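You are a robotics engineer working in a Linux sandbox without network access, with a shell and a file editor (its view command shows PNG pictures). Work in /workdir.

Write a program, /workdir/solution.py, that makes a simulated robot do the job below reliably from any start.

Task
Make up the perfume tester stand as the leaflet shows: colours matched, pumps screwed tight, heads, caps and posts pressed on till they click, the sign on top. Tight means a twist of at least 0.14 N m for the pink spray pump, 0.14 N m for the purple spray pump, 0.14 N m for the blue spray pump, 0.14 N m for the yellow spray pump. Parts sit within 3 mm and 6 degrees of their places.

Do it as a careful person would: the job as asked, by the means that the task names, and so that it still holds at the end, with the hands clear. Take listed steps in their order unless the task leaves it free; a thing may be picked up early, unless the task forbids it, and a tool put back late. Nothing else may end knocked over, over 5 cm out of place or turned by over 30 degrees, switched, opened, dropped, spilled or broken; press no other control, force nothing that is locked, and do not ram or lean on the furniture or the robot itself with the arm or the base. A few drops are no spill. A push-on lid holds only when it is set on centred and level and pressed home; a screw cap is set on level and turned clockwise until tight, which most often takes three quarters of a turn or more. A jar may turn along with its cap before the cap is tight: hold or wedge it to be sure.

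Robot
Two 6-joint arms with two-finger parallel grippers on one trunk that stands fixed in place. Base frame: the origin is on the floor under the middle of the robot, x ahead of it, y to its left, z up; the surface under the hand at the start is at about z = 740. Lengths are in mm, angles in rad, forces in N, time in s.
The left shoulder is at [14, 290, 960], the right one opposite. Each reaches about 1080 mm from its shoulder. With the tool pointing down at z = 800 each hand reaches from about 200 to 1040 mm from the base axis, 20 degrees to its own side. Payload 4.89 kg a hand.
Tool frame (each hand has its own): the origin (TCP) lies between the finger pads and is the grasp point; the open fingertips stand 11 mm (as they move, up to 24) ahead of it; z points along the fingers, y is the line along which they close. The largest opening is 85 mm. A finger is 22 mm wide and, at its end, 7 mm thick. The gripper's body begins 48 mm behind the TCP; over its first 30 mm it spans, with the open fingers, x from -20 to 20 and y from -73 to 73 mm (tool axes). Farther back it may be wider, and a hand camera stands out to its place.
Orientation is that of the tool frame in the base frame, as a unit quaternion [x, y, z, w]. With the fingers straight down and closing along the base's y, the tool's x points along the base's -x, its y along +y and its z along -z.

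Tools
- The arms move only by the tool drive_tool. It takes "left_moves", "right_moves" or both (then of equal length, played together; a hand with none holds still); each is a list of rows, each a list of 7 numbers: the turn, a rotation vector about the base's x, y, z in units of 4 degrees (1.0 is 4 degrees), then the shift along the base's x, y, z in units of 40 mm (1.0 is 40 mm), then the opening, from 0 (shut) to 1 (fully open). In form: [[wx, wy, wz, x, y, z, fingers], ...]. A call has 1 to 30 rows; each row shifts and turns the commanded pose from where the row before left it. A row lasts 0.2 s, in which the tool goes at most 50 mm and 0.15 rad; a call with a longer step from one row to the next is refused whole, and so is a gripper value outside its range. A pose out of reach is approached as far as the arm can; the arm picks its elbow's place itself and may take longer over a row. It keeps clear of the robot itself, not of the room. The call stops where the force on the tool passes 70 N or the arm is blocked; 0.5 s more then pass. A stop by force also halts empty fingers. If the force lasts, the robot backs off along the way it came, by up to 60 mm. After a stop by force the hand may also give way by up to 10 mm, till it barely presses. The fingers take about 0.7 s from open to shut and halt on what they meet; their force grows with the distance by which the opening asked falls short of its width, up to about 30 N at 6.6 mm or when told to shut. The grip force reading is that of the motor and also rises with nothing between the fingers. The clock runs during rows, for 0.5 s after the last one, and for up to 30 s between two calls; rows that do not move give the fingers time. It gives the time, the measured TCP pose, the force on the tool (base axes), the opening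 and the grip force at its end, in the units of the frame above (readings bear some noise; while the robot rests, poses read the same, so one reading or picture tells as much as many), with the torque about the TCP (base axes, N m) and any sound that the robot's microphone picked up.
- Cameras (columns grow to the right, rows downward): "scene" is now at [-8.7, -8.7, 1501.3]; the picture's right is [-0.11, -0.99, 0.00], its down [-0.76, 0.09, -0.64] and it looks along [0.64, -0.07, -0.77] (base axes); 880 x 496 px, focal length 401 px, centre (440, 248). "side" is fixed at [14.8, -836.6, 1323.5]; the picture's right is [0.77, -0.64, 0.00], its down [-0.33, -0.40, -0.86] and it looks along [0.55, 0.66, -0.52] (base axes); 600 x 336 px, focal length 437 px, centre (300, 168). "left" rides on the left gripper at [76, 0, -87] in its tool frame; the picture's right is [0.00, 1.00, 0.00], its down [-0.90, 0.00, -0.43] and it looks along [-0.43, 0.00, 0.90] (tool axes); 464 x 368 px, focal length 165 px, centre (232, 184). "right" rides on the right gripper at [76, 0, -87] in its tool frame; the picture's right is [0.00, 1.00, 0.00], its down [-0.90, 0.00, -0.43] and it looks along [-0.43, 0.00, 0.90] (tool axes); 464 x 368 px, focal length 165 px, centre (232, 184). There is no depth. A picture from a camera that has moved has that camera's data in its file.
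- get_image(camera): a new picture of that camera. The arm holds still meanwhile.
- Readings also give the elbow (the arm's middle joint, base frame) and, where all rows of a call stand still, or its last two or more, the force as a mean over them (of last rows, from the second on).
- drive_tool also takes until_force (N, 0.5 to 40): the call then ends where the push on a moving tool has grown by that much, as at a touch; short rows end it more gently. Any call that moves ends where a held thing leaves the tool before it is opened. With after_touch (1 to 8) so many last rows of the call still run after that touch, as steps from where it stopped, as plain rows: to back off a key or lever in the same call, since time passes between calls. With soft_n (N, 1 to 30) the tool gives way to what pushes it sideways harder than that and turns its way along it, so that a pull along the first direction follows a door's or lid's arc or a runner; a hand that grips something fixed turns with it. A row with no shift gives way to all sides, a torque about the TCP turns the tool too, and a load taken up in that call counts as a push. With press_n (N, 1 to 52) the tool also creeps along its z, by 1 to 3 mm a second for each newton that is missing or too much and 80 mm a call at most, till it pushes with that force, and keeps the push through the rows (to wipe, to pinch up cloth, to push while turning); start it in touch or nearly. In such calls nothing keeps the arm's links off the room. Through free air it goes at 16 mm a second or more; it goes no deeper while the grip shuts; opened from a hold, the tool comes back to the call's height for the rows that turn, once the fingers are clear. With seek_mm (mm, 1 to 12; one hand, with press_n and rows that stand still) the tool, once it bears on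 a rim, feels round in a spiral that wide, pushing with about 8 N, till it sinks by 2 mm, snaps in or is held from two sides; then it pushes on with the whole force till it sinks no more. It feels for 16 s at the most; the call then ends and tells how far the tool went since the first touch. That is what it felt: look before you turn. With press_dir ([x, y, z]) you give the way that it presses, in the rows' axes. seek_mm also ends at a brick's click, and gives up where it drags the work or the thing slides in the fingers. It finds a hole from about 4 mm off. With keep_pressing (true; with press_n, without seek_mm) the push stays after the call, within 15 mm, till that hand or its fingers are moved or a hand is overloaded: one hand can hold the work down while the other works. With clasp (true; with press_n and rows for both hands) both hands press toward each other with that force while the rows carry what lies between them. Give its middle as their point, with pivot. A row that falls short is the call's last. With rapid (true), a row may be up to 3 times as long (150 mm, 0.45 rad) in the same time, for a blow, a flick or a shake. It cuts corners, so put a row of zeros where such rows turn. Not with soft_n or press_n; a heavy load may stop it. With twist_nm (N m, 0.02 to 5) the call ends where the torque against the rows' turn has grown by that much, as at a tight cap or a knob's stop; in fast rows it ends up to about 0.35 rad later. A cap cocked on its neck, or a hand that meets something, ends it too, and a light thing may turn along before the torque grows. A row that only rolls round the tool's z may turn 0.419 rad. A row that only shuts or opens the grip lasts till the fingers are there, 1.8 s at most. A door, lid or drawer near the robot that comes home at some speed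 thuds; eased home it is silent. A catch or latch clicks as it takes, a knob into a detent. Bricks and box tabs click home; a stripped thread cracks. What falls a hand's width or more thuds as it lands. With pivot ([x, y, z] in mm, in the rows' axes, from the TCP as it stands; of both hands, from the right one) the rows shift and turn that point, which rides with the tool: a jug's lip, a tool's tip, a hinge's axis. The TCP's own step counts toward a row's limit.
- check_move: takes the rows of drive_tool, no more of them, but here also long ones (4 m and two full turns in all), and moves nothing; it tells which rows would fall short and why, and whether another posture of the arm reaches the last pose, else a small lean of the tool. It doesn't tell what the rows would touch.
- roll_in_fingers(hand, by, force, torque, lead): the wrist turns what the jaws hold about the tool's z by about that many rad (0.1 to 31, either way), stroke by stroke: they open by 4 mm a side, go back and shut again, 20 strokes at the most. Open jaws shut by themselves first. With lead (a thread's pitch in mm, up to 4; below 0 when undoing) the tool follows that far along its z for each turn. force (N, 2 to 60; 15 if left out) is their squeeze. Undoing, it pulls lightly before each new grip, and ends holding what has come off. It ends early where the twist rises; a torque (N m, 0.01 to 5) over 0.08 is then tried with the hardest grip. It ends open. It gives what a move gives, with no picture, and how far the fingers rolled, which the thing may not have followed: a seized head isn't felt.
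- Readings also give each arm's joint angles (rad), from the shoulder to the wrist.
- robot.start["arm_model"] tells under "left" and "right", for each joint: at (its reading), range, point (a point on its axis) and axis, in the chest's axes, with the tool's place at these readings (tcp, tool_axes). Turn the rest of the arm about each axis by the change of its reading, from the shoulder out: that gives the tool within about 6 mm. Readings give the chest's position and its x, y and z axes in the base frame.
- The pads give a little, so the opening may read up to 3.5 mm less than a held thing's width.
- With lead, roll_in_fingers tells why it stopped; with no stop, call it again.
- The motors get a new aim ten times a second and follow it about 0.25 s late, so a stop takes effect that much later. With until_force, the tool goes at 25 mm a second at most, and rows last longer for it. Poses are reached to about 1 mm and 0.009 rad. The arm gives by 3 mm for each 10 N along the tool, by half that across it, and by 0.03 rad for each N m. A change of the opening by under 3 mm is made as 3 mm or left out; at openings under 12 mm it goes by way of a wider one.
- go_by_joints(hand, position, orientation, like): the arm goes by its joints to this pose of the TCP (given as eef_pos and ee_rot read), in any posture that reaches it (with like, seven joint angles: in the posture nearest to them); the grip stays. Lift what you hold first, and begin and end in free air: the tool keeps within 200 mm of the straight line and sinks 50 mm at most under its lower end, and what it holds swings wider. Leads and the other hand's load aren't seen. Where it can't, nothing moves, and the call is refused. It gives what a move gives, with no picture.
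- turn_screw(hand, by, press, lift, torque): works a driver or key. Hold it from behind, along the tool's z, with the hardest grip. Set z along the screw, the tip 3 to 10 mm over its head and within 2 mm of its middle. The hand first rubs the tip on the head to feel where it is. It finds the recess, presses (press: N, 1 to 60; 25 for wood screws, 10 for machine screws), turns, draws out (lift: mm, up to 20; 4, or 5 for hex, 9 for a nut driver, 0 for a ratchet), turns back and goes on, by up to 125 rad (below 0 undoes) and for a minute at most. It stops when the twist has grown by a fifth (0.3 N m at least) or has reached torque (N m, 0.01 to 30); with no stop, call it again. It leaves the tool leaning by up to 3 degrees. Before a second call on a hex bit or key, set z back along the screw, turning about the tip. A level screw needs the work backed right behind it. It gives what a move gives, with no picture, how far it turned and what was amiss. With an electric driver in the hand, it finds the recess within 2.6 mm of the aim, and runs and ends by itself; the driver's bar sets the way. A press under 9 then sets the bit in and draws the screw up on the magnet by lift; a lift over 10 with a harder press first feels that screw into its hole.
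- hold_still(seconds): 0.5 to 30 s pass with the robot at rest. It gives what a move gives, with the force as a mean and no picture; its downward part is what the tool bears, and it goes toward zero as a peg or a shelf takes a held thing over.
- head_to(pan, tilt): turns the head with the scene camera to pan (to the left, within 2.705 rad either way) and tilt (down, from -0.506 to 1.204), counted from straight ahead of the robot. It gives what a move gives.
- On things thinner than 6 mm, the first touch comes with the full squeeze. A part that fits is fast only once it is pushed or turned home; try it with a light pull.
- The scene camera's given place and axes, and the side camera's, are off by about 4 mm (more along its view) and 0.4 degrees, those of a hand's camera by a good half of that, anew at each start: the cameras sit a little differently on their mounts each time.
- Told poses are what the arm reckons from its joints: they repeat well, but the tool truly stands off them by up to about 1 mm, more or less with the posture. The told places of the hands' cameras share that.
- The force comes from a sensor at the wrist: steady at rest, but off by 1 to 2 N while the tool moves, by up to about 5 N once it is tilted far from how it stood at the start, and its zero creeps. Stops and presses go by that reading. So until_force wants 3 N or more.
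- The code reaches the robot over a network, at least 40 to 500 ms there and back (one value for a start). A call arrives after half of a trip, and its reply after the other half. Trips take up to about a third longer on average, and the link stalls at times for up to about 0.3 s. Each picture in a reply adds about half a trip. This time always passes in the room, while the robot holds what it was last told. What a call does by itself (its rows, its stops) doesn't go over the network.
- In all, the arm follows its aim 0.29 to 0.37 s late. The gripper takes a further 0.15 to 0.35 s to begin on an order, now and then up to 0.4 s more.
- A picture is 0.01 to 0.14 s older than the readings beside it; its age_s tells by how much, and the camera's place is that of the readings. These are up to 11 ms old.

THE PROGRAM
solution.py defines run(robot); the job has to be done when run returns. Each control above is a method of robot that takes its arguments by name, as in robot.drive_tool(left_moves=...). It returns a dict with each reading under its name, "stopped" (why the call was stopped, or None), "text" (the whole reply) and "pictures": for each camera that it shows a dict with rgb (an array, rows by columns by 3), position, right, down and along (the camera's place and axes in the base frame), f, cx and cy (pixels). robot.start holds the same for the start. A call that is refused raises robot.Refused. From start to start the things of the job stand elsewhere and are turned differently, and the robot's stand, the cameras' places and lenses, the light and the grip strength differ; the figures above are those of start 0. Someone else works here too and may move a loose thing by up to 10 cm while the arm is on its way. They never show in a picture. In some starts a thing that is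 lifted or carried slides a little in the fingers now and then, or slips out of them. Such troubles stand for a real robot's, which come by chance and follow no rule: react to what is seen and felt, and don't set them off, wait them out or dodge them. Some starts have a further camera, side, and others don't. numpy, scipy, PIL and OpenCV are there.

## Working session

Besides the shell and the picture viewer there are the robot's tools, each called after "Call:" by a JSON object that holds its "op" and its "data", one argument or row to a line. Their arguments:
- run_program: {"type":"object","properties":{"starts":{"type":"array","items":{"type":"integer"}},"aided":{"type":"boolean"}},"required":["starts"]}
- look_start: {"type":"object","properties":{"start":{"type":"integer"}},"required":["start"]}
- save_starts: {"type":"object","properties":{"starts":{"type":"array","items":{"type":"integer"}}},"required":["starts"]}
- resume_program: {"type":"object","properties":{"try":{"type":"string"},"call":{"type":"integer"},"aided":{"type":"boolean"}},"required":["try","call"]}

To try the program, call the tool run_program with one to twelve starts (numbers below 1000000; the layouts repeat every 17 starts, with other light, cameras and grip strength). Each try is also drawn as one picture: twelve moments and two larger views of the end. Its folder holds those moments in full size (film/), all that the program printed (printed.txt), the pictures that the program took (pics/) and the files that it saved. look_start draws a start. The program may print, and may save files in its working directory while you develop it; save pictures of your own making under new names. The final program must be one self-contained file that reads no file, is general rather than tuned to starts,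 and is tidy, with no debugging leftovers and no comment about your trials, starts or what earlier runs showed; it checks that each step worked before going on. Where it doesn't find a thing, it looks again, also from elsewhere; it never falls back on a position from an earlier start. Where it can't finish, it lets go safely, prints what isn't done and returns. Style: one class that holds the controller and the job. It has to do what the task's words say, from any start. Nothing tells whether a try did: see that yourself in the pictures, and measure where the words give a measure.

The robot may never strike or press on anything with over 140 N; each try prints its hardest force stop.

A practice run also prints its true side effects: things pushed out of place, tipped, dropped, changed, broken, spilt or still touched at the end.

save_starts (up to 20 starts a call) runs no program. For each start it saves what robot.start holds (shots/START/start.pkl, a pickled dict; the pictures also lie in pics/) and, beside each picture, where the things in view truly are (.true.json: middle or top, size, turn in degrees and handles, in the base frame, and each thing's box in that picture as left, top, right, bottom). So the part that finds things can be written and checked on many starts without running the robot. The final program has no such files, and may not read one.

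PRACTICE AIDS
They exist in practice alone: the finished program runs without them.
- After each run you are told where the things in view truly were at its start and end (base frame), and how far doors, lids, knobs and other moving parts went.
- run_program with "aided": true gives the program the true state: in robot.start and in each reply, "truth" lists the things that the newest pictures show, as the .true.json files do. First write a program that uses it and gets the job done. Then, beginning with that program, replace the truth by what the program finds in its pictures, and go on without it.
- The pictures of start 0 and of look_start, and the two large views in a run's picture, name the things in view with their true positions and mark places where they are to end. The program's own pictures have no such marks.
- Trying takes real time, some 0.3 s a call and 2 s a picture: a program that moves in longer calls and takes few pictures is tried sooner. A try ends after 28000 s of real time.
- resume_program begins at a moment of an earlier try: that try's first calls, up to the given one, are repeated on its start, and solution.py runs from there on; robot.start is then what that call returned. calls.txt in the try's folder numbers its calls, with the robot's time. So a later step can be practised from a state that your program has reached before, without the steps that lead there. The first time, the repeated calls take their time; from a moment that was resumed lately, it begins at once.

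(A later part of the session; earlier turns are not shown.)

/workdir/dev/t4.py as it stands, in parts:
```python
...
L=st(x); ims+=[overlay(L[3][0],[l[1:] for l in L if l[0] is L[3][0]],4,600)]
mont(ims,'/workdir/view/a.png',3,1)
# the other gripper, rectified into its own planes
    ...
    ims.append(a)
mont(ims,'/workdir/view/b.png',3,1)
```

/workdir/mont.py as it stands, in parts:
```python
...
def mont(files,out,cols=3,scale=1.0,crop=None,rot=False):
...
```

```bash
cd /workdir; cat dev/basic.py; echo ------; cat dev/exp.py; echo ------; cat solution.py; cat mont.py
```

```text
import numpy as np, time, os, sys, pickle
from scipy.spatial.transform import Rotation as Rot
R0=np.array([[-1.,0,0],[0,1,0],[0,0,-1]])
def Rz(a): return Rot.from_euler('z',a,degrees=True).as_matrix()
def Ry(a): return Rot.from_euler('y',a,degrees=True).as_matrix()
def Rx(a): return Rot.from_euler('x',a,degrees=True).as_matrix()
class C:
    def __init__(s,robot):
        s.r=robot; s.st=robot.start; s.g={h:min(1,s.st[h+'_gripper_width']/85) for h in('left','right')}; s.pics=[]
        s.cmd={h:s.pose(h) for h in ('left','right')}
    def pose(s,h): return np.array(s.st[h+'_eef_pos']),Rot.from_quat(s.st[h+'_ee_rot']).as_matrix()
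    def go(s,h,p=None,R=None,g=None,n=None,still=0,tag='',**kw):
        p0,R_=s.cmd[h]
        p=p0 if p is None else np.array(p,float); R=R_ if R is None else R
        if g is not None: s.g[h]=g
        d=p-p0; w=Rot.from_matrix(R@R_.T).as_rotvec()
        n=n or int(max(1,np.ceil(np.linalg.norm(d)/40),np.ceil(np.linalg.norm(w)/0.13)))
        rows=[[float(v) for v in list(np.degrees(w)/4/n)+list(d/40/n)+[s.g[h]]]]*n+[[0]*6+[s.g[h]]]*still
        t=time.time()
        s.st=s.r.drive_tool(**{h+'_moves':rows},**kw)
        s.cmd[h]=(p,R) if not (s.st['stopped'] or kw) else s.pose(h)
        pm,Rm=s.pose(h)
        print('go',tag,h,np.round(p,1),n,'err',np.round(pm-p,1),np.round(Rot.from_matrix(Rm@R.T).as_rotvec(degrees=True),2),'F',s.st[h+'_ft_force'],'w',s.st[h+'_gripper_width'],s.st[h+'_finger_force'],s.st['stopped'],round(time.time()-t,2),s.st['time_s'])
    def pic(s,c,tag=''):
        r=s.r.get_image(camera=c); p=dict(r['pictures'][c]); p['cam']=c; p['tag']=tag; p['st']={k:v for k,v in s.st.items() if k not in('pictures','text')}; p['truth']=r.get('truth'); s.pics.append(p); return p
    def save(s): pickle.dump(s.pics,open('pics.pkl','wb'))
------
from basic import *
from vis import *
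import re
def shapes():
    S={}
    S['stand']=model(box(145,66,0,30,'wood'),*[flat_mark(rectangle(18.75,18.75),((k-1.5)*70,-24),30,'dark') for k in range(4)],*[flat_mark(rectangle(22.2,6.7),((k-1.5)*70,-55.5),30.4,'tag') for k in range(4)],*[flat_mark(circle(24)*5.2,(k*120,48),30,'dark') for k in(-1,1)])
    lab=[mark(np.array([[18.1,-13.8,26],[18.1,13.8,26],[18.1,13.8,65.3],[18.1,-13.8,65.3]])@yawed(k*np.pi/2).T,'c') for k in range(4)]
    S['bottle']=model(solid(rectangle(18.1,18.1,4.2),[(0,.78),(1.2,.93),(4,1),(68,1),(70.8,.93),(72,.78)],'white'),cylinder(8.7,72,85,'white'),flat_mark(circle(24)*6.3,(0,0),85,'d'),*lab)
    S['pump']=model(cylinder(2.05,-55,0,'white'),cylinder(14.7,0,18.5,'c'),cylinder(8,18.5,25,'m'),cylinder(3,25,34.5,'white'))
    S['head']=model(solid(circle(),[(0,7.9),(15.3,7.9),(16,7.2)],'c'))
    S['cap']=model(solid(circle(),[(0,13.7),(31,13.7),(32,12.7)],'c'))
    S['post']=model(cylinder(6.1,30,140,'b'),cylinder(3.6,140,164,'b'))
    S['sign']=model(box(135,9,0,50,'wood'),*[flat_mark(circle(20)*4.5,(k*120,0),50,'d') for k in(-1,1)])
    return S
S=shapes()
def tip(w): return min(24,11+np.sqrt(57.15**2-(w/2-4.9)**2)-43)
class E(C):
    mount={'right':np.array([-0.72,1.35,2.5,0,-.19,.35]),'left':np.array([1.38,-.77,5.6,-.11,-.5,-.08])}
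    def view(s,h,tag=''):
        v=make_view(s.pic(h,tag)); w=s.st[h+'_gripper_width']; v.valid[200:]=False; d=int(w*.55); v.valid[200:290,232-d:232+d]=True
        return with_mount(v,s.mount[h])
    def fit(s,vs,name,p,R,free=(0,1,5),reaches=(5,4,3,2,1.5,1.5)):
        pr=[3 if k in free else 1e-3 for k in range(3)]+[8 if k in free else 1e-3 for k in range(3,6)]
        x,i=adjust(np.zeros(6),lambda x:[(v,S[name],p+x[:3],rot(x[3:]/100)@R) for v in vs],reaches,pr)
        print('fit',name,(p+x[:3]).round(2),x.round(2),round(i.rms,2),round(i.support,2))
        return p+x[:3],rot(x[3:]/100)@R
    def say(s):
        known=('time_s','left_','right_','chest','head pan','left joints','right joints')
        t=[l for l in s.st['text'].split('\n') if not l.startswith(known)]
        if t: print('   TEXT',t)
    def go(s,*a,**k):
        C.go(s,*a,**k); s.say()
    def call(s,name,h,**k):
        s.st=getattr(s.r,name)(**k); s.cmd[h]=s.pose(h); print(name,k if 'moves' not in str(k) else {a:b for a,b in k.items() if 'moves' not in a},s.st[h+'_eef_pos'],'F',s.st[h+'_ft_force'],'T',s.st[h+'_wrist_torque'],'w',s.st[h+'_gripper_width'],s.st['stopped'],s.st['time_s']); s.say()
    def grip(s,h,w): s.go(h,g=w/85,tag='grip')
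    def truth(s,h,*names):
        r=s.pic(h,'truth')
        for t in r['truth'] or []:
            if any(n in t['name'] for n in names): print('  truth',t)
    def up(s,h,z): s.go(h,np.r_[s.cmd[h][0][:2],z])
    def press(s,h,n,rows=5,**k): s.call('drive_tool',h,**{h+'_moves':[[0]*6+[s.g[h]]]*rows},press_n=n,**k)
------
import sys; sys.path.insert(0,'/workdir/dev')
from exp import *
def run(robot):
    c=E(robot)
    try: job(c)
    finally: c.save(); print('\n'*3000)
def job(c):
    A=np.array; I=np.eye(3); Z=A([0,0,1.])
    c.go('right',[400,-540,1050],R0)
    h='left'
    c.go(h,[600,-100,900],Rz(14)@R0,still=1)
    sp,sR=c.fit([c.view(h)],'stand',A([539.5,-130,740]),Rz(104.5),(0,1,2,5))
    pocket=sp+sR@[35,-24,0]
    c.go(h,[560,0,960]); c.go(h,[600,329,900],Rz(34)@R0)
    c.go(h,[543,329,870],still=1)
    p,R=c.fit([c.view(h)],'bottle',A([543,329,740.]),Rz(34))
    c.go(h,p+Z*(48+23.6),R@R0,g=.6); c.grip(h,0); c.up(h,930); c.view(h,'held')
    c.go(h,pocket+Z*190,sR@Rz(-90)@R0); c.go(h,pocket+Z*(71.6+40),still=1); c.view(h,'held')
    c.go(h,pocket+Z*71.6,n=10,until_force=6); c.grip(h,48); c.up(h,880); c.truth(h,'blue perf')
    bp,bR=c.fit([c.view(h)],'bottle',pocket+Z*8,sR,(0,1,2,5))
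    c.go(h,[400,540,1050],R0)
    # pump
    h='right'
    c.go(h,[800,-200,950],R0,g=1)
    R=Rz(109)@Ry(90); p=A([833,-88,754.7])+R[:,2]*10
    c.go(h,p+[50,0,90],R0,still=1); v1=c.view(h)
    c.go(h,p+[0,0,60],R0,still=1); p,R=c.fit([v1,c.view(h)],'pump',p,R,(0,1,2,5))
    d=-R[:,2]; z=(d-Z)/2**.5; x=(d+Z)/2**.5; G=np.c_[x,np.cross(z,x),z]
    g=p-d*9.3-z*15
    c.go(h,g-z*40+Z*60,G,g=45/85); c.go(h,g-z*40); c.view(h,'pre'); c.go(h,g,n=4,until_force=6); c.grip(h,0); c.up(h,860)
    v=c.view(h,'held'); tp,tR=c.pose(h)
    p,R=c.fit([v],'pump',p+tp-g,R,(0,1,2,3,4,5)); hp,hR=tR.T@(p-tp),tR.T@R; print('in hand',hp.round(1),hR[:,2].round(3))
    f=-sR[:,1]; z=(f-Z)/2**.5; x=(-f-Z)/2**.5; G=np.c_[x,np.cross(z,x),z]
    a=G@hR[:,2]; G=rot(np.cross(a,Z))@G
    neck=bp+Z*85
    c.up(h,930); c.go(h,neck+Z*75-G@hp,G,still=1); v=c.view(h,'held')
    bp,bR=c.fit([v],'bottle',bp,bR,(0,1,5)); neck=bp+Z*85
    c.go(h,neck+Z*20-G@hp,n=6,until_force=5); c.view(h,'held')
    c.go(h,neck-Z*14-G@hp,n=10,until_force=4); tp,tR=c.pose(h); print('collar bottom over neck top',(tp+tR@hp-neck).round(1)); c.view(h,'held')
    c.grip(h,42); c.go(h,tp-z*50); c.truth(h,'blue spray p')
    p,R=c.fit([c.view(h)],'pump',tp+tR@hp,I,(0,1,2,3,4))
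    Y=sR@Rz(-90)@R0
    c.go(h,neck+Z*80,Y,still=1); p,R=c.fit([c.view(h)],'pump',p,I,(0,1,2))
    c.go(h,p+Z*27,n=4,g=42/85)
    for k in range(3):
        c.call('roll_in_fingers',h,hand=h,by=8,force=30,torque=.2,lead=3)
        c.truth(h,'blue spray p','stand')
    c.g[h]=.5; c.up(h,900); p,R=c.fit([c.view(h)],'pump',p-Z*3,I,(0,1,2))
    pump=p
    # head
    c.up(h,930); c.go(h,[539,-323,900],R0); c.go(h,[539,-323,800],still=1); p,R=c.fit([c.view(h)],'head',A([539,-323,740.]),I,(0,1))
    c.go(h,p+Z*28,g=30/85); c.grip(h,0); c.up(h,930); c.view(h,'held')
    c.go(h,pump+Z*(35+28+25),Y,still=1); pump,R=c.fit([c.view(h,'held')],'pump',pump,I,(0,1))
    c.go(h,pump+Z*(35+28+4)); c.go(h,pump+Z*(20+28),n=10,until_force=4); print('head bottom over collar bottom',c.pose(h)[0]-pump-Z*28)
    for n in (10,20,30,40): c.press(h,n); print('head bottom over collar bottom',c.pose(h)[0]-pump-Z*28)
    c.grip(h,30); c.up(h,900); c.truth(h,'purple spray h','blue spray p')
    # cap
    c.up(h,950); c.go(h,[611,-341,900],R0); c.go(h,[611,-341,815],still=1); p,R=c.fit([c.view(h)],'cap',A([611,-341,740.]),I,(0,1))
    c.go(h,p+Z*34,g=42/85); c.grip(h,0); c.up(h,950); c.view(h,'held')
    c.go(h,pump+Z*(45+34+25),Y,still=1); c.view(h,'held')
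    c.go(h,pump+Z*(45+34+4)); c.go(h,pump+Z*(12+34),n=10,until_force=4); print('cap bottom over collar bottom',c.pose(h)[0]-pump-Z*34)
    for n in (10,20,30,40): c.press(h,n); print('cap bottom over collar bottom',c.pose(h)[0]-pump-Z*34)
    c.grip(h,42); c.up(h,930); c.truth(h,'purple dust','blue spray p')
    c.go(h,[400,-540,1050],R0)
    # posts
    h='left'; tops=[]
    for y,k in ((260,-1),(200,1)):
        c.go(h,[710,y,1020],R0,g=.5); c.go(h,[710,y,950],still=1); p,R=c.fit([c.view(h)],'post',A([710,y,740.]),I,(0,1,3,4))
        g=p+R[:,2]*124; c.go(h,g,g=30/85); c.grip(h,0); c.go(h,g+Z*45,n=5,still=2); c.view(h,'held'); c.up(h,1060)
        hole=sp+sR@[k*120,48,30]
        c.go(h,np.r_[hole[:2],1060],Y); c.go(h,hole+Z*(124+20),still=1); v=c.view(h,'held')
        c.go(h,hole+Z*(124-32),n=12,until_force=4); print('post z0 over stand top',c.pose(h)[0]-hole-Z*124)
        for n in (10,20,30,40): c.press(h,n); print('post z0 over stand top',c.pose(h)[0]-hole-Z*124)
        z0=c.pose(h)[0][2]-124+10
        c.grip(h,30); c.up(h,970); p,R=c.fit([c.view(h,'post')],'post',np.r_[hole[:2],z0],I,(0,1,2)); tops.append(p); c.up(h,1060)
    c.go(h,[660,145,900],R0,g=.5); c.go(h,[660,145,850],still=1); p,R=c.fit([c.view(h)],'sign',A([687.5,145,740]),Rz(1.5))
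    g=p+R@[-25,0,52]; c.go(h,g,R@R0,g=34/85); c.grip(h,0); c.go(h,g+Z*30,still=2); c.view(h,'held'); c.up(h,1020)
    m=(tops[0]+tops[1])/2; G=sR@Rz(-180); g=m+G@[-25,0,52]
    c.go(h,np.r_[g[:2],1020],G@R0); c.go(h,g+Z*175,still=1); c.view(h,'held')
    c.go(h,g+Z*130,n=12,until_force=5); print('sign bottom over post z0',c.pose(h)[0]-g)
    c.press(h,10); print('sign bottom over post z0',c.pose(h)[0]-g)
    c.grip(h,40); c.up(h,1020); c.truth(h,'sign','stand'); c.go(h,[400,540,1050],R0); c.pic('scene'); c.pic('side')
import cv2, numpy as np, sys, os
def mont(files,out,cols=3,scale=1.0,crop=None,rot=False):
    ims=[]
    for f in files:
        a=cv2.imread(f) if isinstance(f,str) else f
        if crop: a=a[crop[1]:crop[3],crop[0]:crop[2]]
        if rot: a=a[::-1,::-1]
        a=cv2.resize(a,None,fx=scale,fy=scale,interpolation=cv2.INTER_CUBIC)
        if isinstance(f,str): cv2.putText(a,os.path.basename(f)[:-4],(4,14),0,.5,(0,255,0),1)
        ims.append(a)
    H=max(a.shape[0] for a in ims); W=max(a.shape[1] for a in ims)
    ims=[np.pad(a,((0,H-a.shape[0]),(0,W-a.shape[1]),(0,0))) for a in ims]
    while len(ims)%cols: ims.append(np.zeros_like(ims[0]))
    cv2.imwrite(out,np.vstack([np.hstack(ims[i:i+cols]) for i in range(0,len(ims),cols)]))
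```

```bash
cd /workdir; cat runs/005_start0/printed.txt | grep -v '^$' | cut -c1-260 | sed -n 1,400p | grep -n -E 'head bottom|cap bottom|post z0|drive_tool|truth|TEXT|roll_in|fit' | cut -c1-250; ls runs/005_start0; ls start0/pics
```

```text
3:fit stand [ 539.56 -129.48  739.05] [ 0.06  0.52 -0.95  0.   -0.   -0.36] 0.15 0.6
7:fit bottle [542.55 329.36 740.  ] [-0.45  0.36  0.    0.   -0.   -0.38] 0.23 0.36
14:   TEXT ["stopped in row 10 (left hand): the force on the tool changed by as much as was asked; the commanded pose now lies on the row's line, as far along as the tool got"]
17:  truth {'name': 'blue perfume bottle', 'centre': [555.0, -90.0, 790.0], 'size': [36.0, 36.0, 85.0], 'yaw': -165.0, 'tilt': 0, 'foot_top_z': [748.0, 833.0]}
18:fit bottle [554.36 -89.83 748.87] [ 0.19 -0.19  1.83 -0.   -0.    0.23] 0.19 0.32
23:fit pump [828.43 -78.13 755.7 ] [-1.32  0.42  1.    0.    0.    0.99] 0.19 0.35
29:fit pump [827.8  -77.88 848.35] [-0.97  0.08 -0.44 -0.57 -0.13 -0.56] 0.2 0.36
33:fit bottle [553.26 -89.95 748.87] [-1.11 -0.12 -0.    0.   -0.   -0.12] 0.19 0.41
36:   TEXT ["stopped in row 10 (right hand): the force on the tool changed by as much as was asked; the commanded pose now lies on the row's line, as far along as the tool got"]
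40:  truth {'name': 'blue spray pump', 'centre': [555.0, -90.0, 818.0], 'size': [29.0, 29.0, 90.0], 'yaw': -166.0, 'tilt': 0, 'foot_top_z': [773.0, 863.0]}
41:fit pump [556.59 -89.23 828.89] [ 2.9   0.37 -0.43  3.9  -3.29 -0.  ] 0.23 0.19
43:fit pump [556.33 -90.39 824.25] [-0.26 -1.16 -4.63  0.   -0.   -0.  ] 0.26 0.16
45:roll_in_fingers {'hand': 'right', 'by': 8, 'force': 30, 'torque': 0.2, 'lead': 3} [554.5, -89.5, 847.3] F [0.2, -0.1, 0.3] T [0.01, 0.04, 0.0] w 43.9 None 110.5
46:   TEXT ['fingers rolled: 7.994', 'strokes: 4']
47:  truth {'name': 'tester stand', 'centre': [540.0, -130.0, 755.0], 'size': [290.0, 132.0, 30.0], 'yaw': 104.0, 'tilt': 0, 'foot_top_z': [740.0, 770.0]}
48:  truth {'name': 'blue spray pump', 'centre': [554.0, -90.0, 814.0], 'size': [29.0, 29.0, 90.0], 'yaw': 96.0, 'tilt': 0, 'foot_top_z': [769.0, 859.0]}
49:roll_in_fingers {'hand': 'right', 'by': 8, 'force': 30, 'torque': 0.2, 'lead': 3} [554.6, -89.4, 843.6] F [-0.2, 0.0, 0.5] T [0.01, -0.03, 0.0] w 43.9 the twist at the wrist rose to the torque asked for 159.5
50:   TEXT ['fingers rolled: 7.505', 'strokes: 5', 'stopped: the twist at the wrist rose to the torque asked for']
51:  truth {'name': 'tester stand', 'centre': [540.0, -130.0, 755.0], 'size': [290.0, 132.0, 30.0], 'yaw': 104.0, 'tilt': 0, 'foot_top_z': [740.0, 770.0]}
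52:  truth {'name': 'blue spray pump', 'centre': [554.0, -90.0, 810.0], 'size': [29.0, 29.0, 90.0], 'yaw': -16.0, 'tilt': 0, 'foot_top_z': [765.0, 855.0]}
53:roll_in_fingers {'hand': 'right', 'by': 8, 'force': 30, 'torque': 0.2, 'lead': 3} [554.6, -89.5, 843.7] F [0.0, 0.3, 0.3] T [-0.04, 0.01, -0.01] w 43.9 the twist at the wrist rose to the torque asked for 174.1
54:   TEXT ['fingers rolled: 0.349', 'strokes: 2', 'stopped: the twist at the wrist rose to the torque asked for']
55:  truth {'name': 'tester stand', 'centre': [540.0, -129.0, 755.0], 'size': [290.0, 132.0, 30.0], 'yaw': 104.0, 'tilt': 0, 'foot_top_z': [740.0, 770.0]}
56:  truth {'name': 'blue spray pump', 'centre': [555.0, -89.0, 810.0], 'size': [29.0, 29.0, 90.0], 'yaw': -38.0, 'tilt': 0, 'foot_top_z': [765.0, 855.0]}
58:fit pump [555.19 -90.78 816.78] [-1.14 -0.39 -4.48 -0.   -0.   -0.  ] 0.28 0.17
62:fit head [ 537.9  -322.94  740.  ] [-1.1   0.06 -0.   -0.   -0.   -0.  ] 0.21 0.36
67:fit pump [555.74 -89.34 816.78] [ 0.55  1.44 -0.    0.   -0.   -0.  ] 0.27 0.19
70:   TEXT ["stopped in row 3 (right hand): the force on the tool changed by as much as was asked; the commanded pose now lies on the row's line, as far along as the tool got"]
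71:head bottom over collar bottom [-0.13634666 -0.55811797 37.62384072]
72:drive_tool {'press_n': 10} [555.5, -89.3, 877.9] F [0.4, -0.1, 0.6] T [0.02, 0.08, -0.01] w 15.7 None 195.0
73:head bottom over collar bottom [-0.23634666  0.04188203 33.12384072]
74:drive_tool {'press_n': 20} [556.3, -89.2, 876.5] F [-3.6, -2.0, 19.2] T [-0.04, 0.14, 0.0] w 15.7 None 196.9
75:head bottom over collar bottom [ 0.56365334  0.14188203 31.72384072]
76:drive_tool {'press_n': 30} [556.5, -89.0, 873.2] F [-3.1, -2.8, 28.0] T [-0.04, 0.1, 0.0] w 15.1 None 198.9
77:head bottom over collar bottom [ 0.76365334  0.34188203 28.42384072]
78:drive_tool {'press_n': 40} [556.4, -89.0, 872.2] F [-6.0, -2.1, 39.0] T [-0.03, 0.11, 0.02] w 15.1 None 200.8
79:head bottom over collar bottom [ 0.66365334  0.34188203 27.42384072]
82:  truth {'name': 'purple spray head', 'centre': [555.0, -89.0, 857.0], 'size': [16.0, 16.0, 16.0], 'yaw': -177.0, 'tilt': 0, 'foot_top_z': [849.0, 865.0]}
83:  truth {'name': 'blue spray pump', 'centre': [555.0, -89.0, 810.0], 'size': [29.0, 29.0, 90.0], 'yaw': -44.0, 'tilt': 0, 'foot_top_z': [765.0, 855.0]}
87:fit cap [ 610.77 -341.65  740.  ] [-0.23 -0.65 -0.   -0.   -0.   -0.  ] 0.2 0.32
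90:   TEXT ['stopped in row 1 (right hand): the held thing left the tool; the commanded pose is now the measured one']
95:   TEXT ["stopped in row 10 (right hand): the force on the tool changed by as much as was asked; the commanded pose now lies on the row's line, as far along as the tool got"]
96:cap bottom over collar bottom [-0.13634666 -0.15811797 18.12384072]
97:drive_tool {'press_n': 10} [555.0, -89.6, 863.9] F [-2.4, -1.1, 10.0] T [-0.1, 0.16, -0.01] w 26.8 None 226.8
98:cap bottom over collar bottom [-0.73634666 -0.25811797 13.12384072]
99:drive_tool {'press_n': 20} [555.3, -89.5, 863.9] F [-6.2, -1.9, 19.7] T [-0.11, 0.29, 0.02] w 26.8 None 228.7
100:cap bottom over collar bottom [-0.43634666 -0.15811797 13.12384072]
101:drive_tool {'press_n': 30} [555.2, -89.5, 863.9] F [-8.6, -3.1, 28.8] T [-0.14, 0.34, 0.0] w 26.8 None 230.7
102:cap bottom over collar bottom [-0.53634666 -0.15811797 13.12384072]
103:drive_tool {'press_n': 40} [555.2, -89.4, 863.7] F [-9.4, -4.7, 39.8] T [-0.15, 0.31, 0.01] w 26.8 None 232.6
104:cap bottom over collar bottom [-0.53634666 -0.05811797 12.92384072]
107:  truth {'name': 'purple dust cap', 'centre': [555.0, -90.0, 856.0], 'size': [28.0, 28.0, 32.0], 'yaw': 138.0, 'tilt': 0, 'foot_top_z': [840.0, 872.0]}
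108:  truth {'name': 'blue spray pump', 'centre': [555.0, -90.0, 810.0], 'size': [29.0, 29.0, 90.0], 'yaw': -44.0, 'tilt': 0, 'foot_top_z': [765.0, 855.0]}
112:fit post [708.95 260.2  740.  ] [-1.05  0.2   0.    0.22 -0.26 -0.  ] 0.24 0.17
120:   TEXT ["stopped in row 12 (left hand): the force on the tool changed by as much as was asked; the commanded pose now lies on the row's line, as far along as the tool got"]
121:post z0 over stand top [-6.67005237e-01  1.76612734e-02 -2.28453626e+01]
122:drive_tool {'press_n': 10} [522.1, -257.9, 870.1] F [-0.4, 0.1, 8.6] T [0.25, 0.14, -0.01] w 14.0 None 266.6
123:post z0 over stand top [ -0.56700524  -0.28233873 -22.94536261]
124:drive_tool {'press_n': 20} [522.3, -258.4, 869.9] F [-1.7, 1.0, 19.1] T [0.33, 0.22, -0.02] w 14.0 None 268.6
125:post z0 over stand top [ -0.36700524  -0.78233873 -23.14536261]
126:drive_tool {'press_n': 30} [522.0, -258.3, 864.5] F [-2.4, 0.2, 24.2] T [0.41, 0.2, -0.01] w 14.0 None 270.5
127:   TEXT ['heard: snap']
128:post z0 over stand top [ -0.66700524  -0.68233873 -28.54536261]
129:drive_tool {'press_n': 40} [522.2, -257.9, 860.3] F [-3.3, 2.7, 38.9] T [0.58, 0.24, -0.02] w 14.0 None 272.4
130:post z0 over stand top [ -0.46700524  -0.28233873 -32.74536261]
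133:fit post [ 521.34 -258.07  745.1 ] [-1.33 -0.45 -1.2  -0.   -0.   -0.  ] 0.24 0.19
137:fit post [708.58 200.14 740.  ] [-1.42  0.14  0.    0.16 -0.13  0.  ] 0.24 0.21
145:   TEXT ["stopped in row 5 (left hand): the force on the tool changed by as much as was asked; the commanded pose now lies on the row's line, as far along as the tool got"]
146:post z0 over stand top [ -0.81620313   0.0465056  -13.14536035]
147:drive_tool {'press_n': 10} [462.8, -25.1, 879.9] F [0.3, 0.5, 10.1] T [0.16, 0.3, -0.02] w 14.0 None 300.9
148:post z0 over stand top [ -0.61620313  -0.0534944  -13.14536035]
149:drive_tool {'press_n': 20} [463.4, -25.5, 880.2] F [-0.8, 1.8, 19.3] T [0.22, 0.46, -0.03] w 14.0 None 302.8
150:post z0 over stand top [ -0.01620313  -0.4534944  -12.84536035]
151:drive_tool {'press_n': 30} [463.4, -25.2, 880.2] F [-2.0, 1.4, 29.9] T [0.29, 0.46, -0.04] w 14.0 None 304.7
152:post z0 over stand top [ -0.01620313  -0.1534944  -12.84536035]
153:drive_tool {'press_n': 40} [463.7, -25.4, 880.2] F [-2.6, 2.9, 41.1] T [0.37, 0.69, -0.06] w 14.0 None 306.7
154:post z0 over stand top [  0.28379687  -0.3534944  -12.84536035]
157:fit post [463.89 -25.59 767.71] [ 0.48 -0.55  1.51  0.    0.   -0.  ] 0.27 0.1
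161:fit sign [687.76 144.69 740.  ] [ 0.26 -0.31 -0.    0.   -0.   -0.13] 0.16 0.82
169:sign bottom over post z0 [ -0.54318027   0.40562009 111.69318503]
170:drive_tool {'press_n': 10} [486.2, -117.6, 919.9] F [0.4, 0.1, 9.6] T [0.39, 0.25, -0.06] w 18.0 None 334.7
171:sign bottom over post z0 [-2.43180273e-01  5.62009165e-03  1.11493185e+02]
174:  truth {'name': 'tester stand', 'centre': [540.0, -130.0, 755.0], 'size': [290.0, 132.0, 30.0], 'yaw': 105.0, 'tilt': 0, 'foot_top_z': [740.0, 770.0]}
175:  truth {'name': 'scent sign', 'centre': [493.0, -143.0, 911.0], 'size': [270.0, 18.0, 50.0], 'yaw': 105.0, 'tilt': 0, 'foot_top_z': [885.0, 936.0]}
calls.txt
film
film.png
pics
pics.pkl
printed.txt
solution.py
000_left.json
000_left.png
000_right.json
000_right.png
000_scene.json
000_scene.png
000_side.json
000_side.png
```

View /workdir/start0/pics/000_scene.png

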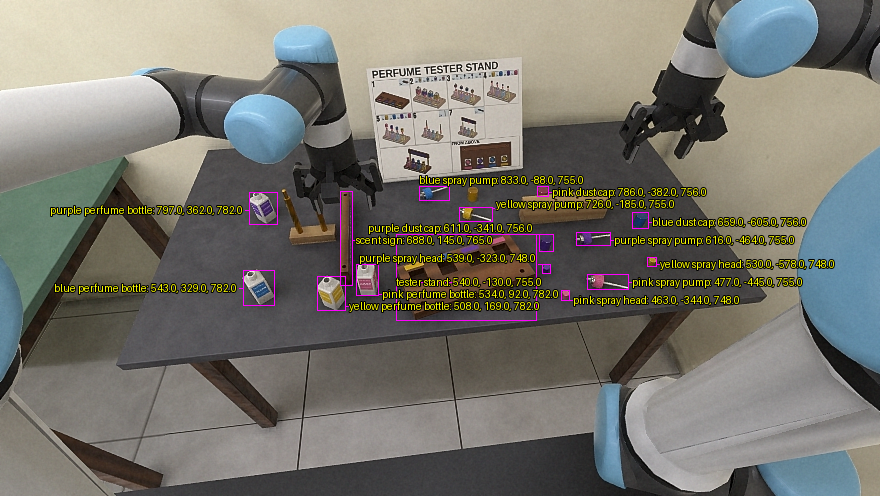

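```bash
cd /workdir; cat > /tmp/a.py <<'E'
import pickle,sys; sys.path.insert(0,'/workdir')
from mont import *
P=pickle.load(open('runs/005_start0/pics.pkl','rb'))
def im(i):
    a=P[i]['rgb'][...,::-1].copy(); a=a[80:320,112:352].copy(); a=cv2.resize(a,None,fx=1.6,fy=1.6,interpolation=cv2.INTER_CUBIC); cv2.putText(a,f"{i} {P[i]['tag']}",(4,14),0,.5,(0,255,0),1); return a
mont([im(i) for i in (2,3,5,8,9,10,11,12,14,15,19,21,22,25,26,29)],'view/a.png',4)
mont([im(i) for i in (23,24,27,30,31,33,34,35,37,38,39)],'view/b.png',4)
E
python /tmp/a.py
```

```text
(no output)
```

View /workdir/view/a.png

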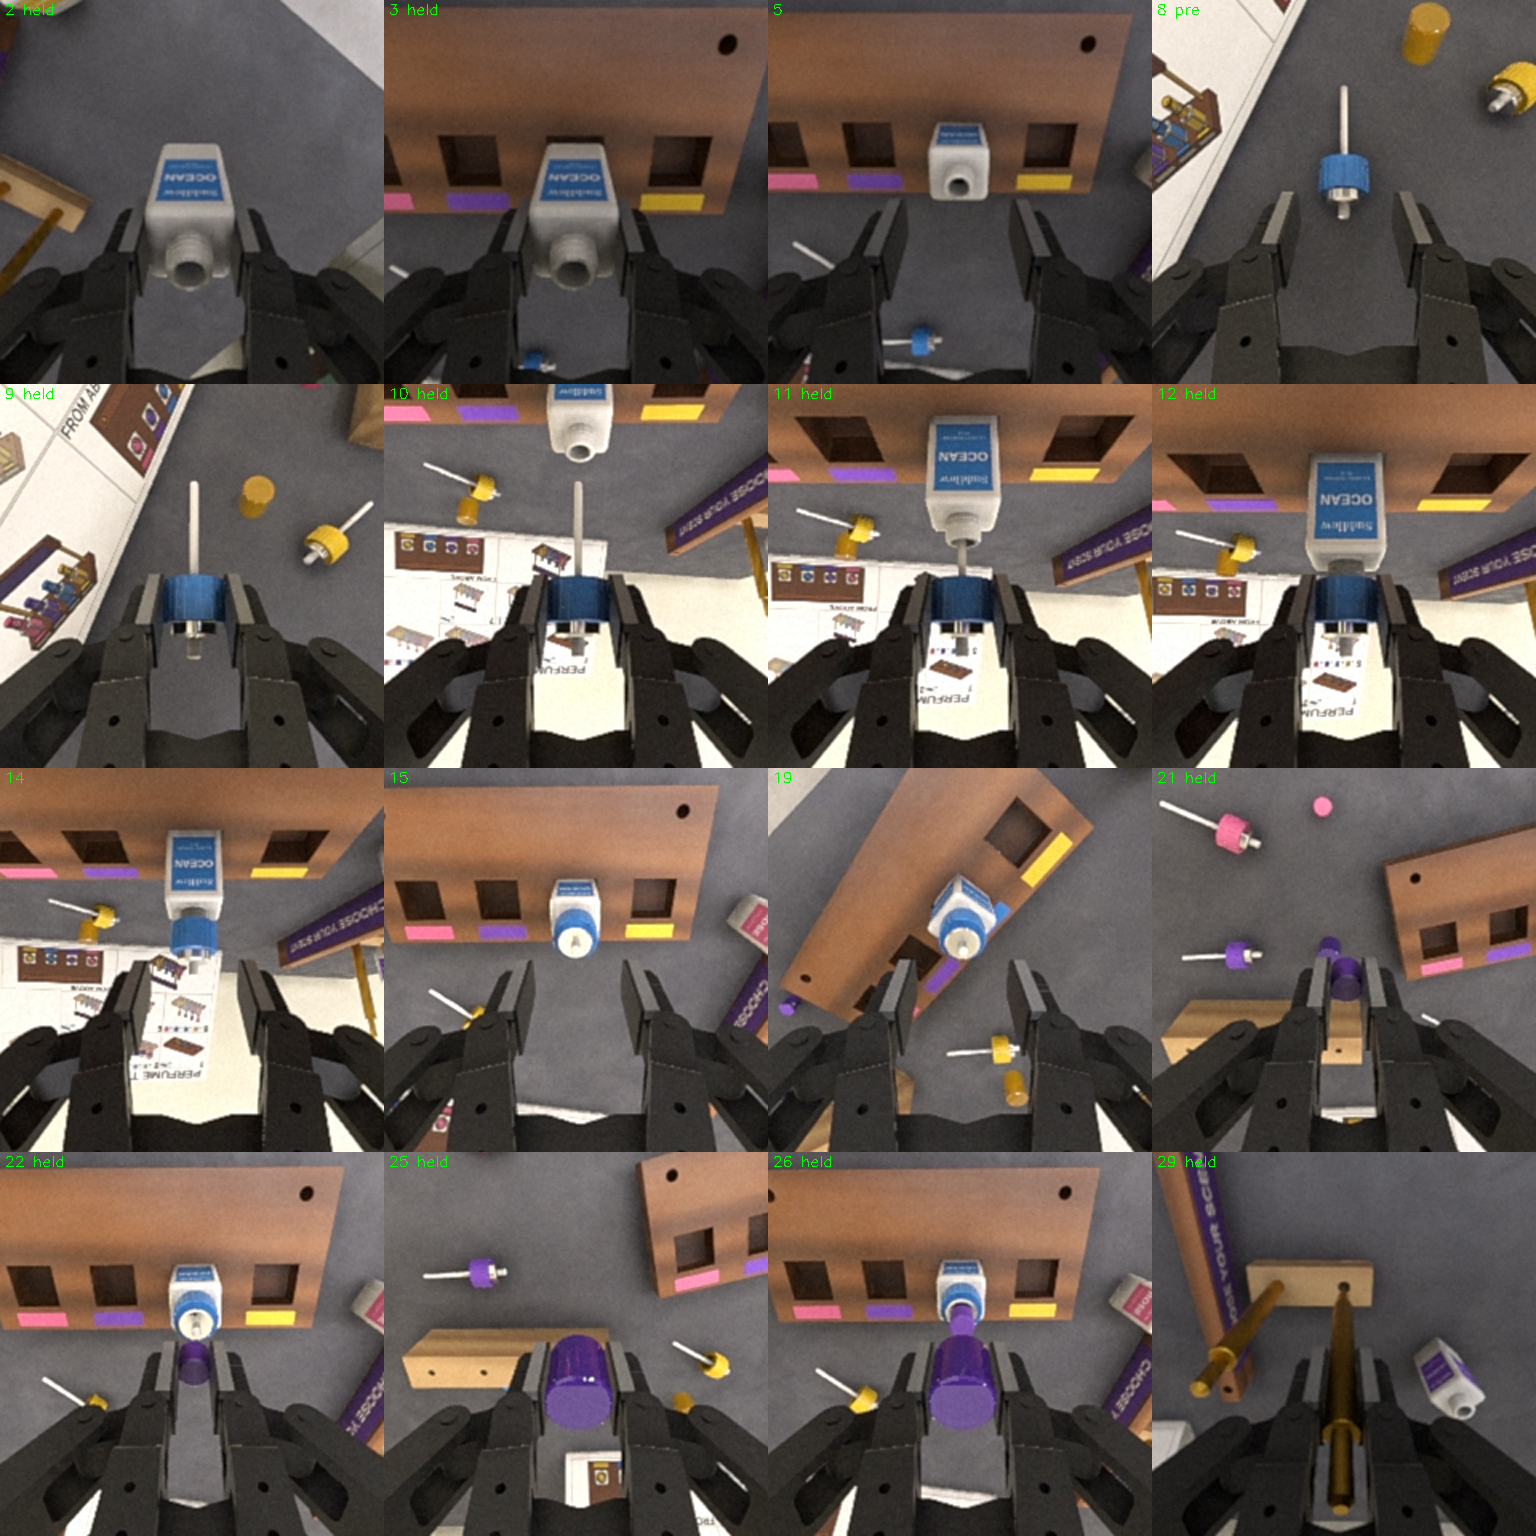

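View /workdir/view/b.png

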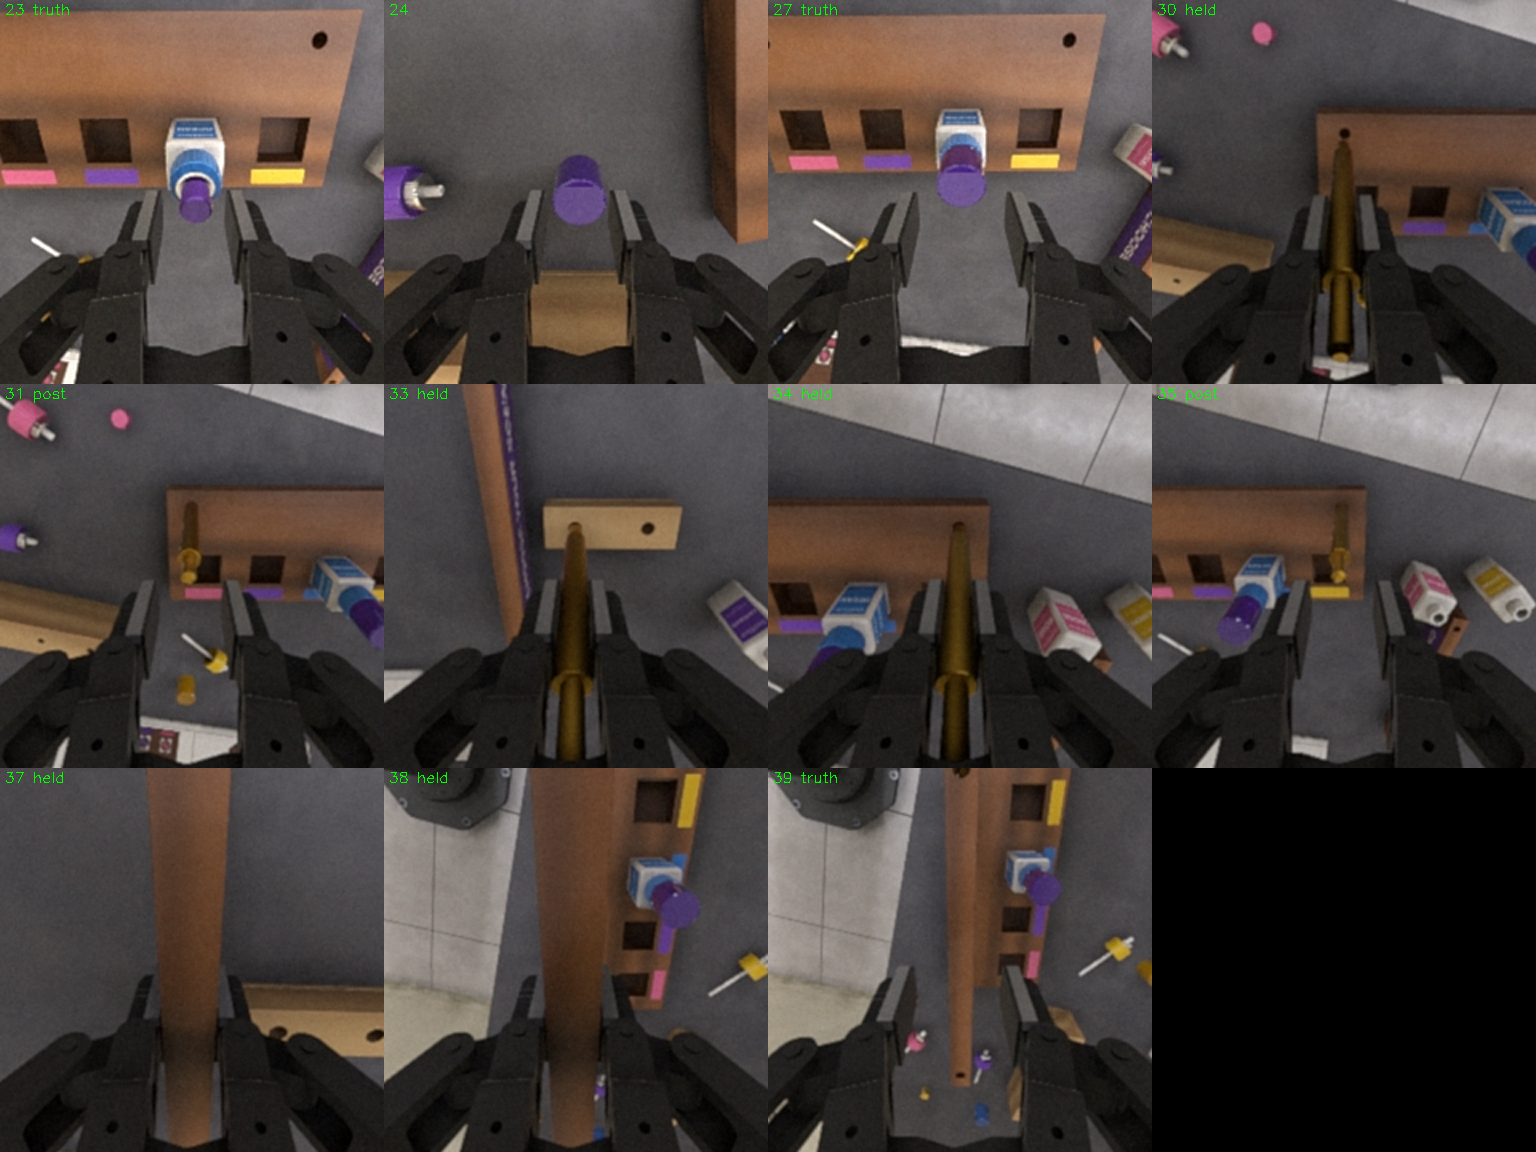

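```bash
cd /workdir; cat runs/005_start0/calls.txt | cut -c1-110 | sed -n '44,100p'; cat > /tmp/a.py <<'E'
import pickle,sys; sys.path.insert(0,'/workdir')
from mont import *
P=pickle.load(open('runs/005_start0/pics.pkl','rb'))
def im(i,cx,cy,h=40):
    a=P[i]['rgb'][...,::-1].copy(); a=a[cy-h:cy+h,cx-h:cx+h].copy(); a=cv2.resize(a,None,fx=6,fy=6,interpolation=cv2.INTER_CUBIC); cv2.putText(a,f"{i} {P[i]['tag']}",(4,14),0,.5,(0,255,0),1); return a
mont([im(9,232,220),im(24,140,200),im(19,232,180),im(22,232,190),im(23,232,190),im(29,232,270)],'view/a.png',3)
E
python /tmp/a.py; python - <<'E'
import json,glob
for f in sorted(glob.glob('/workdir/shots/0/pics/*.true.json'))[:4]:
    print(f); 
    d=json.load(open(f))
    for t in (d if isinstance(d,list) else d.get('things',d)): print('  ',t['name'],t['centre'])
E
```

```text
44 75.5 s drive_tool
45 75.8 s get_image
46 77.8 s drive_tool
47 110.5 s roll_in_fingers
48 110.8 s get_image
49 159.5 s roll_in_fingers
50 159.8 s get_image
51 174.1 s roll_in_fingers
52 174.4 s get_image
53 175.9 s drive_tool
54 176.2 s get_image
55 177.5 s drive_tool
56 179.7 s drive_tool
57 181.4 s drive_tool
58 181.7 s get_image
59 183.7 s drive_tool
60 185.2 s drive_tool
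61 187.2 s drive_tool
62 187.5 s get_image
63 190.0 s drive_tool
64 190.3 s get_image
65 191.6 s drive_tool
66 193.0 s drive_tool
67 195.0 s drive_tool
68 196.9 s drive_tool
69 198.9 s drive_tool
70 200.8 s drive_tool
71 203.3 s drive_tool
72 204.5 s drive_tool
73 204.8 s get_image
74 206.2 s drive_tool
75 208.6 s drive_tool
76 210.4 s drive_tool
77 210.7 s get_image
78 212.9 s drive_tool
79 215.4 s drive_tool
80 217.3 s drive_tool
81 217.6 s get_image
82 220.3 s drive_tool
83 220.7 s get_image
84 222.0 s drive_tool
85 224.8 s drive_tool
86 226.8 s drive_tool
87 228.7 s drive_tool
88 230.7 s drive_tool
89 232.6 s drive_tool
90 235.1 s drive_tool
91 236.4 s drive_tool
92 236.7 s get_image
93 240.4 s drive_tool
94 244.4 s drive_tool
95 246.0 s drive_tool
96 246.3 s get_image
97 248.0 s drive_tool
98 250.6 s drive_tool
99 253.0 s drive_tool
100 253.3 s get_image
/workdir/shots/0/pics/000_left.true.json
   tester stand [540.0, -130.0, 755.0]
   pink perfume bottle [534.0, 92.0, 782.0]
   purple perfume bottle [797.0, 362.0, 782.0]
   blue perfume bottle [543.0, 329.0, 782.0]
   yellow perfume bottle [508.0, 169.0, 782.0]
   scent sign [688.0, 145.0, 765.0]
   pink spray pump [477.0, -445.0, 755.0]
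   pink spray head [463.0, -344.0, 748.0]
   pink dust cap [786.0, -382.0, 756.0]
   purple spray pump [616.0, -464.0, 755.0]
   purple spray head [539.0, -323.0, 748.0]
   purple dust cap [611.0, -341.0, 756.0]
   blue spray pump [833.0, -88.0, 755.0]
   blue dust cap [659.0, -605.0, 756.0]
   yellow spray pump [726.0, -185.0, 755.0]
   yellow spray head [530.0, -578.0, 748.0]
/workdir/shots/0/pics/000_right.true.json
   tester stand [540.0, -130.0, 755.0]
   pink perfume bottle [534.0, 92.0, 782.0]
   purple perfume bottle [797.0, 362.0, 782.0]
   blue perfume bottle [543.0, 329.0, 782.0]
   yellow perfume bottle [508.0, 169.0, 782.0]
   scent sign [688.0, 145.0, 765.0]
   pink spray pump [477.0, -445.0, 755.0]
   pink spray head [463.0, -344.0, 748.0]
   pink dust cap [786.0, -382.0, 756.0]
   purple spray pump [616.0, -464.0, 755.0]
   purple spray head [539.0, -323.0, 748.0]
   purple dust cap [611.0, -341.0, 756.0]
   blue spray pump [833.0, -88.0, 755.0]
   blue dust cap [659.0, -605.0, 756.0]
   yellow spray pump [726.0, -185.0, 755.0]
   yellow spray head [530.0, -578.0, 748.0]
/workdir/shots/0/pics/000_scene.true.json
   tester stand [540.0, -130.0, 755.0]
   pink perfume bottle [534.0, 92.0, 782.0]
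   purple perfume bottle [797.0, 362.0, 782.0]
   blue perfume bottle [543.0, 329.0, 782.0]
   yellow perfume bottle [508.0, 169.0, 782.0]
   scent sign [688.0, 145.0, 765.0]
   pink spray pump [477.0, -445.0, 755.0]
   pink spray head [463.0, -344.0, 748.0]
   pink dust cap [786.0, -382.0, 756.0]
   purple spray pump [616.0, -464.0, 755.0]
   purple spray head [539.0, -323.0, 748.0]
   purple dust cap [611.0, -341.0, 756.0]
   blue spray pump [833.0, -88.0, 755.0]
   blue dust cap [659.0, -605.0, 756.0]
   yellow spray pump [726.0, -185.0, 755.0]
   yellow spray head [530.0, -578.0, 748.0]
/workdir/shots/0/pics/000_side.true.json
   tester stand [540.0, -130.0, 755.0]
   pink perfume bottle [534.0, 92.0, 782.0]
   purple perfume bottle [797.0, 362.0, 782.0]
   blue perfume bottle [543.0, 329.0, 782.0]
   yellow perfume bottle [508.0, 169.0, 782.0]
   scent sign [688.0, 145.0, 765.0]
   pink spray pump [477.0, -445.0, 755.0]
   pink spray head [463.0, -344.0, 748.0]
   pink dust cap [786.0, -382.0, 756.0]
   purple spray pump [616.0, -464.0, 755.0]
   purple spray head [539.0, -323.0, 748.0]
   purple dust cap [611.0, -341.0, 756.0]
   blue spray pump [833.0, -88.0, 755.0]
   blue dust cap [659.0, -605.0, 756.0]
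   yellow spray pump [726.0, -185.0, 755.0]
   yellow spray head [530.0, -578.0, 748.0]
```

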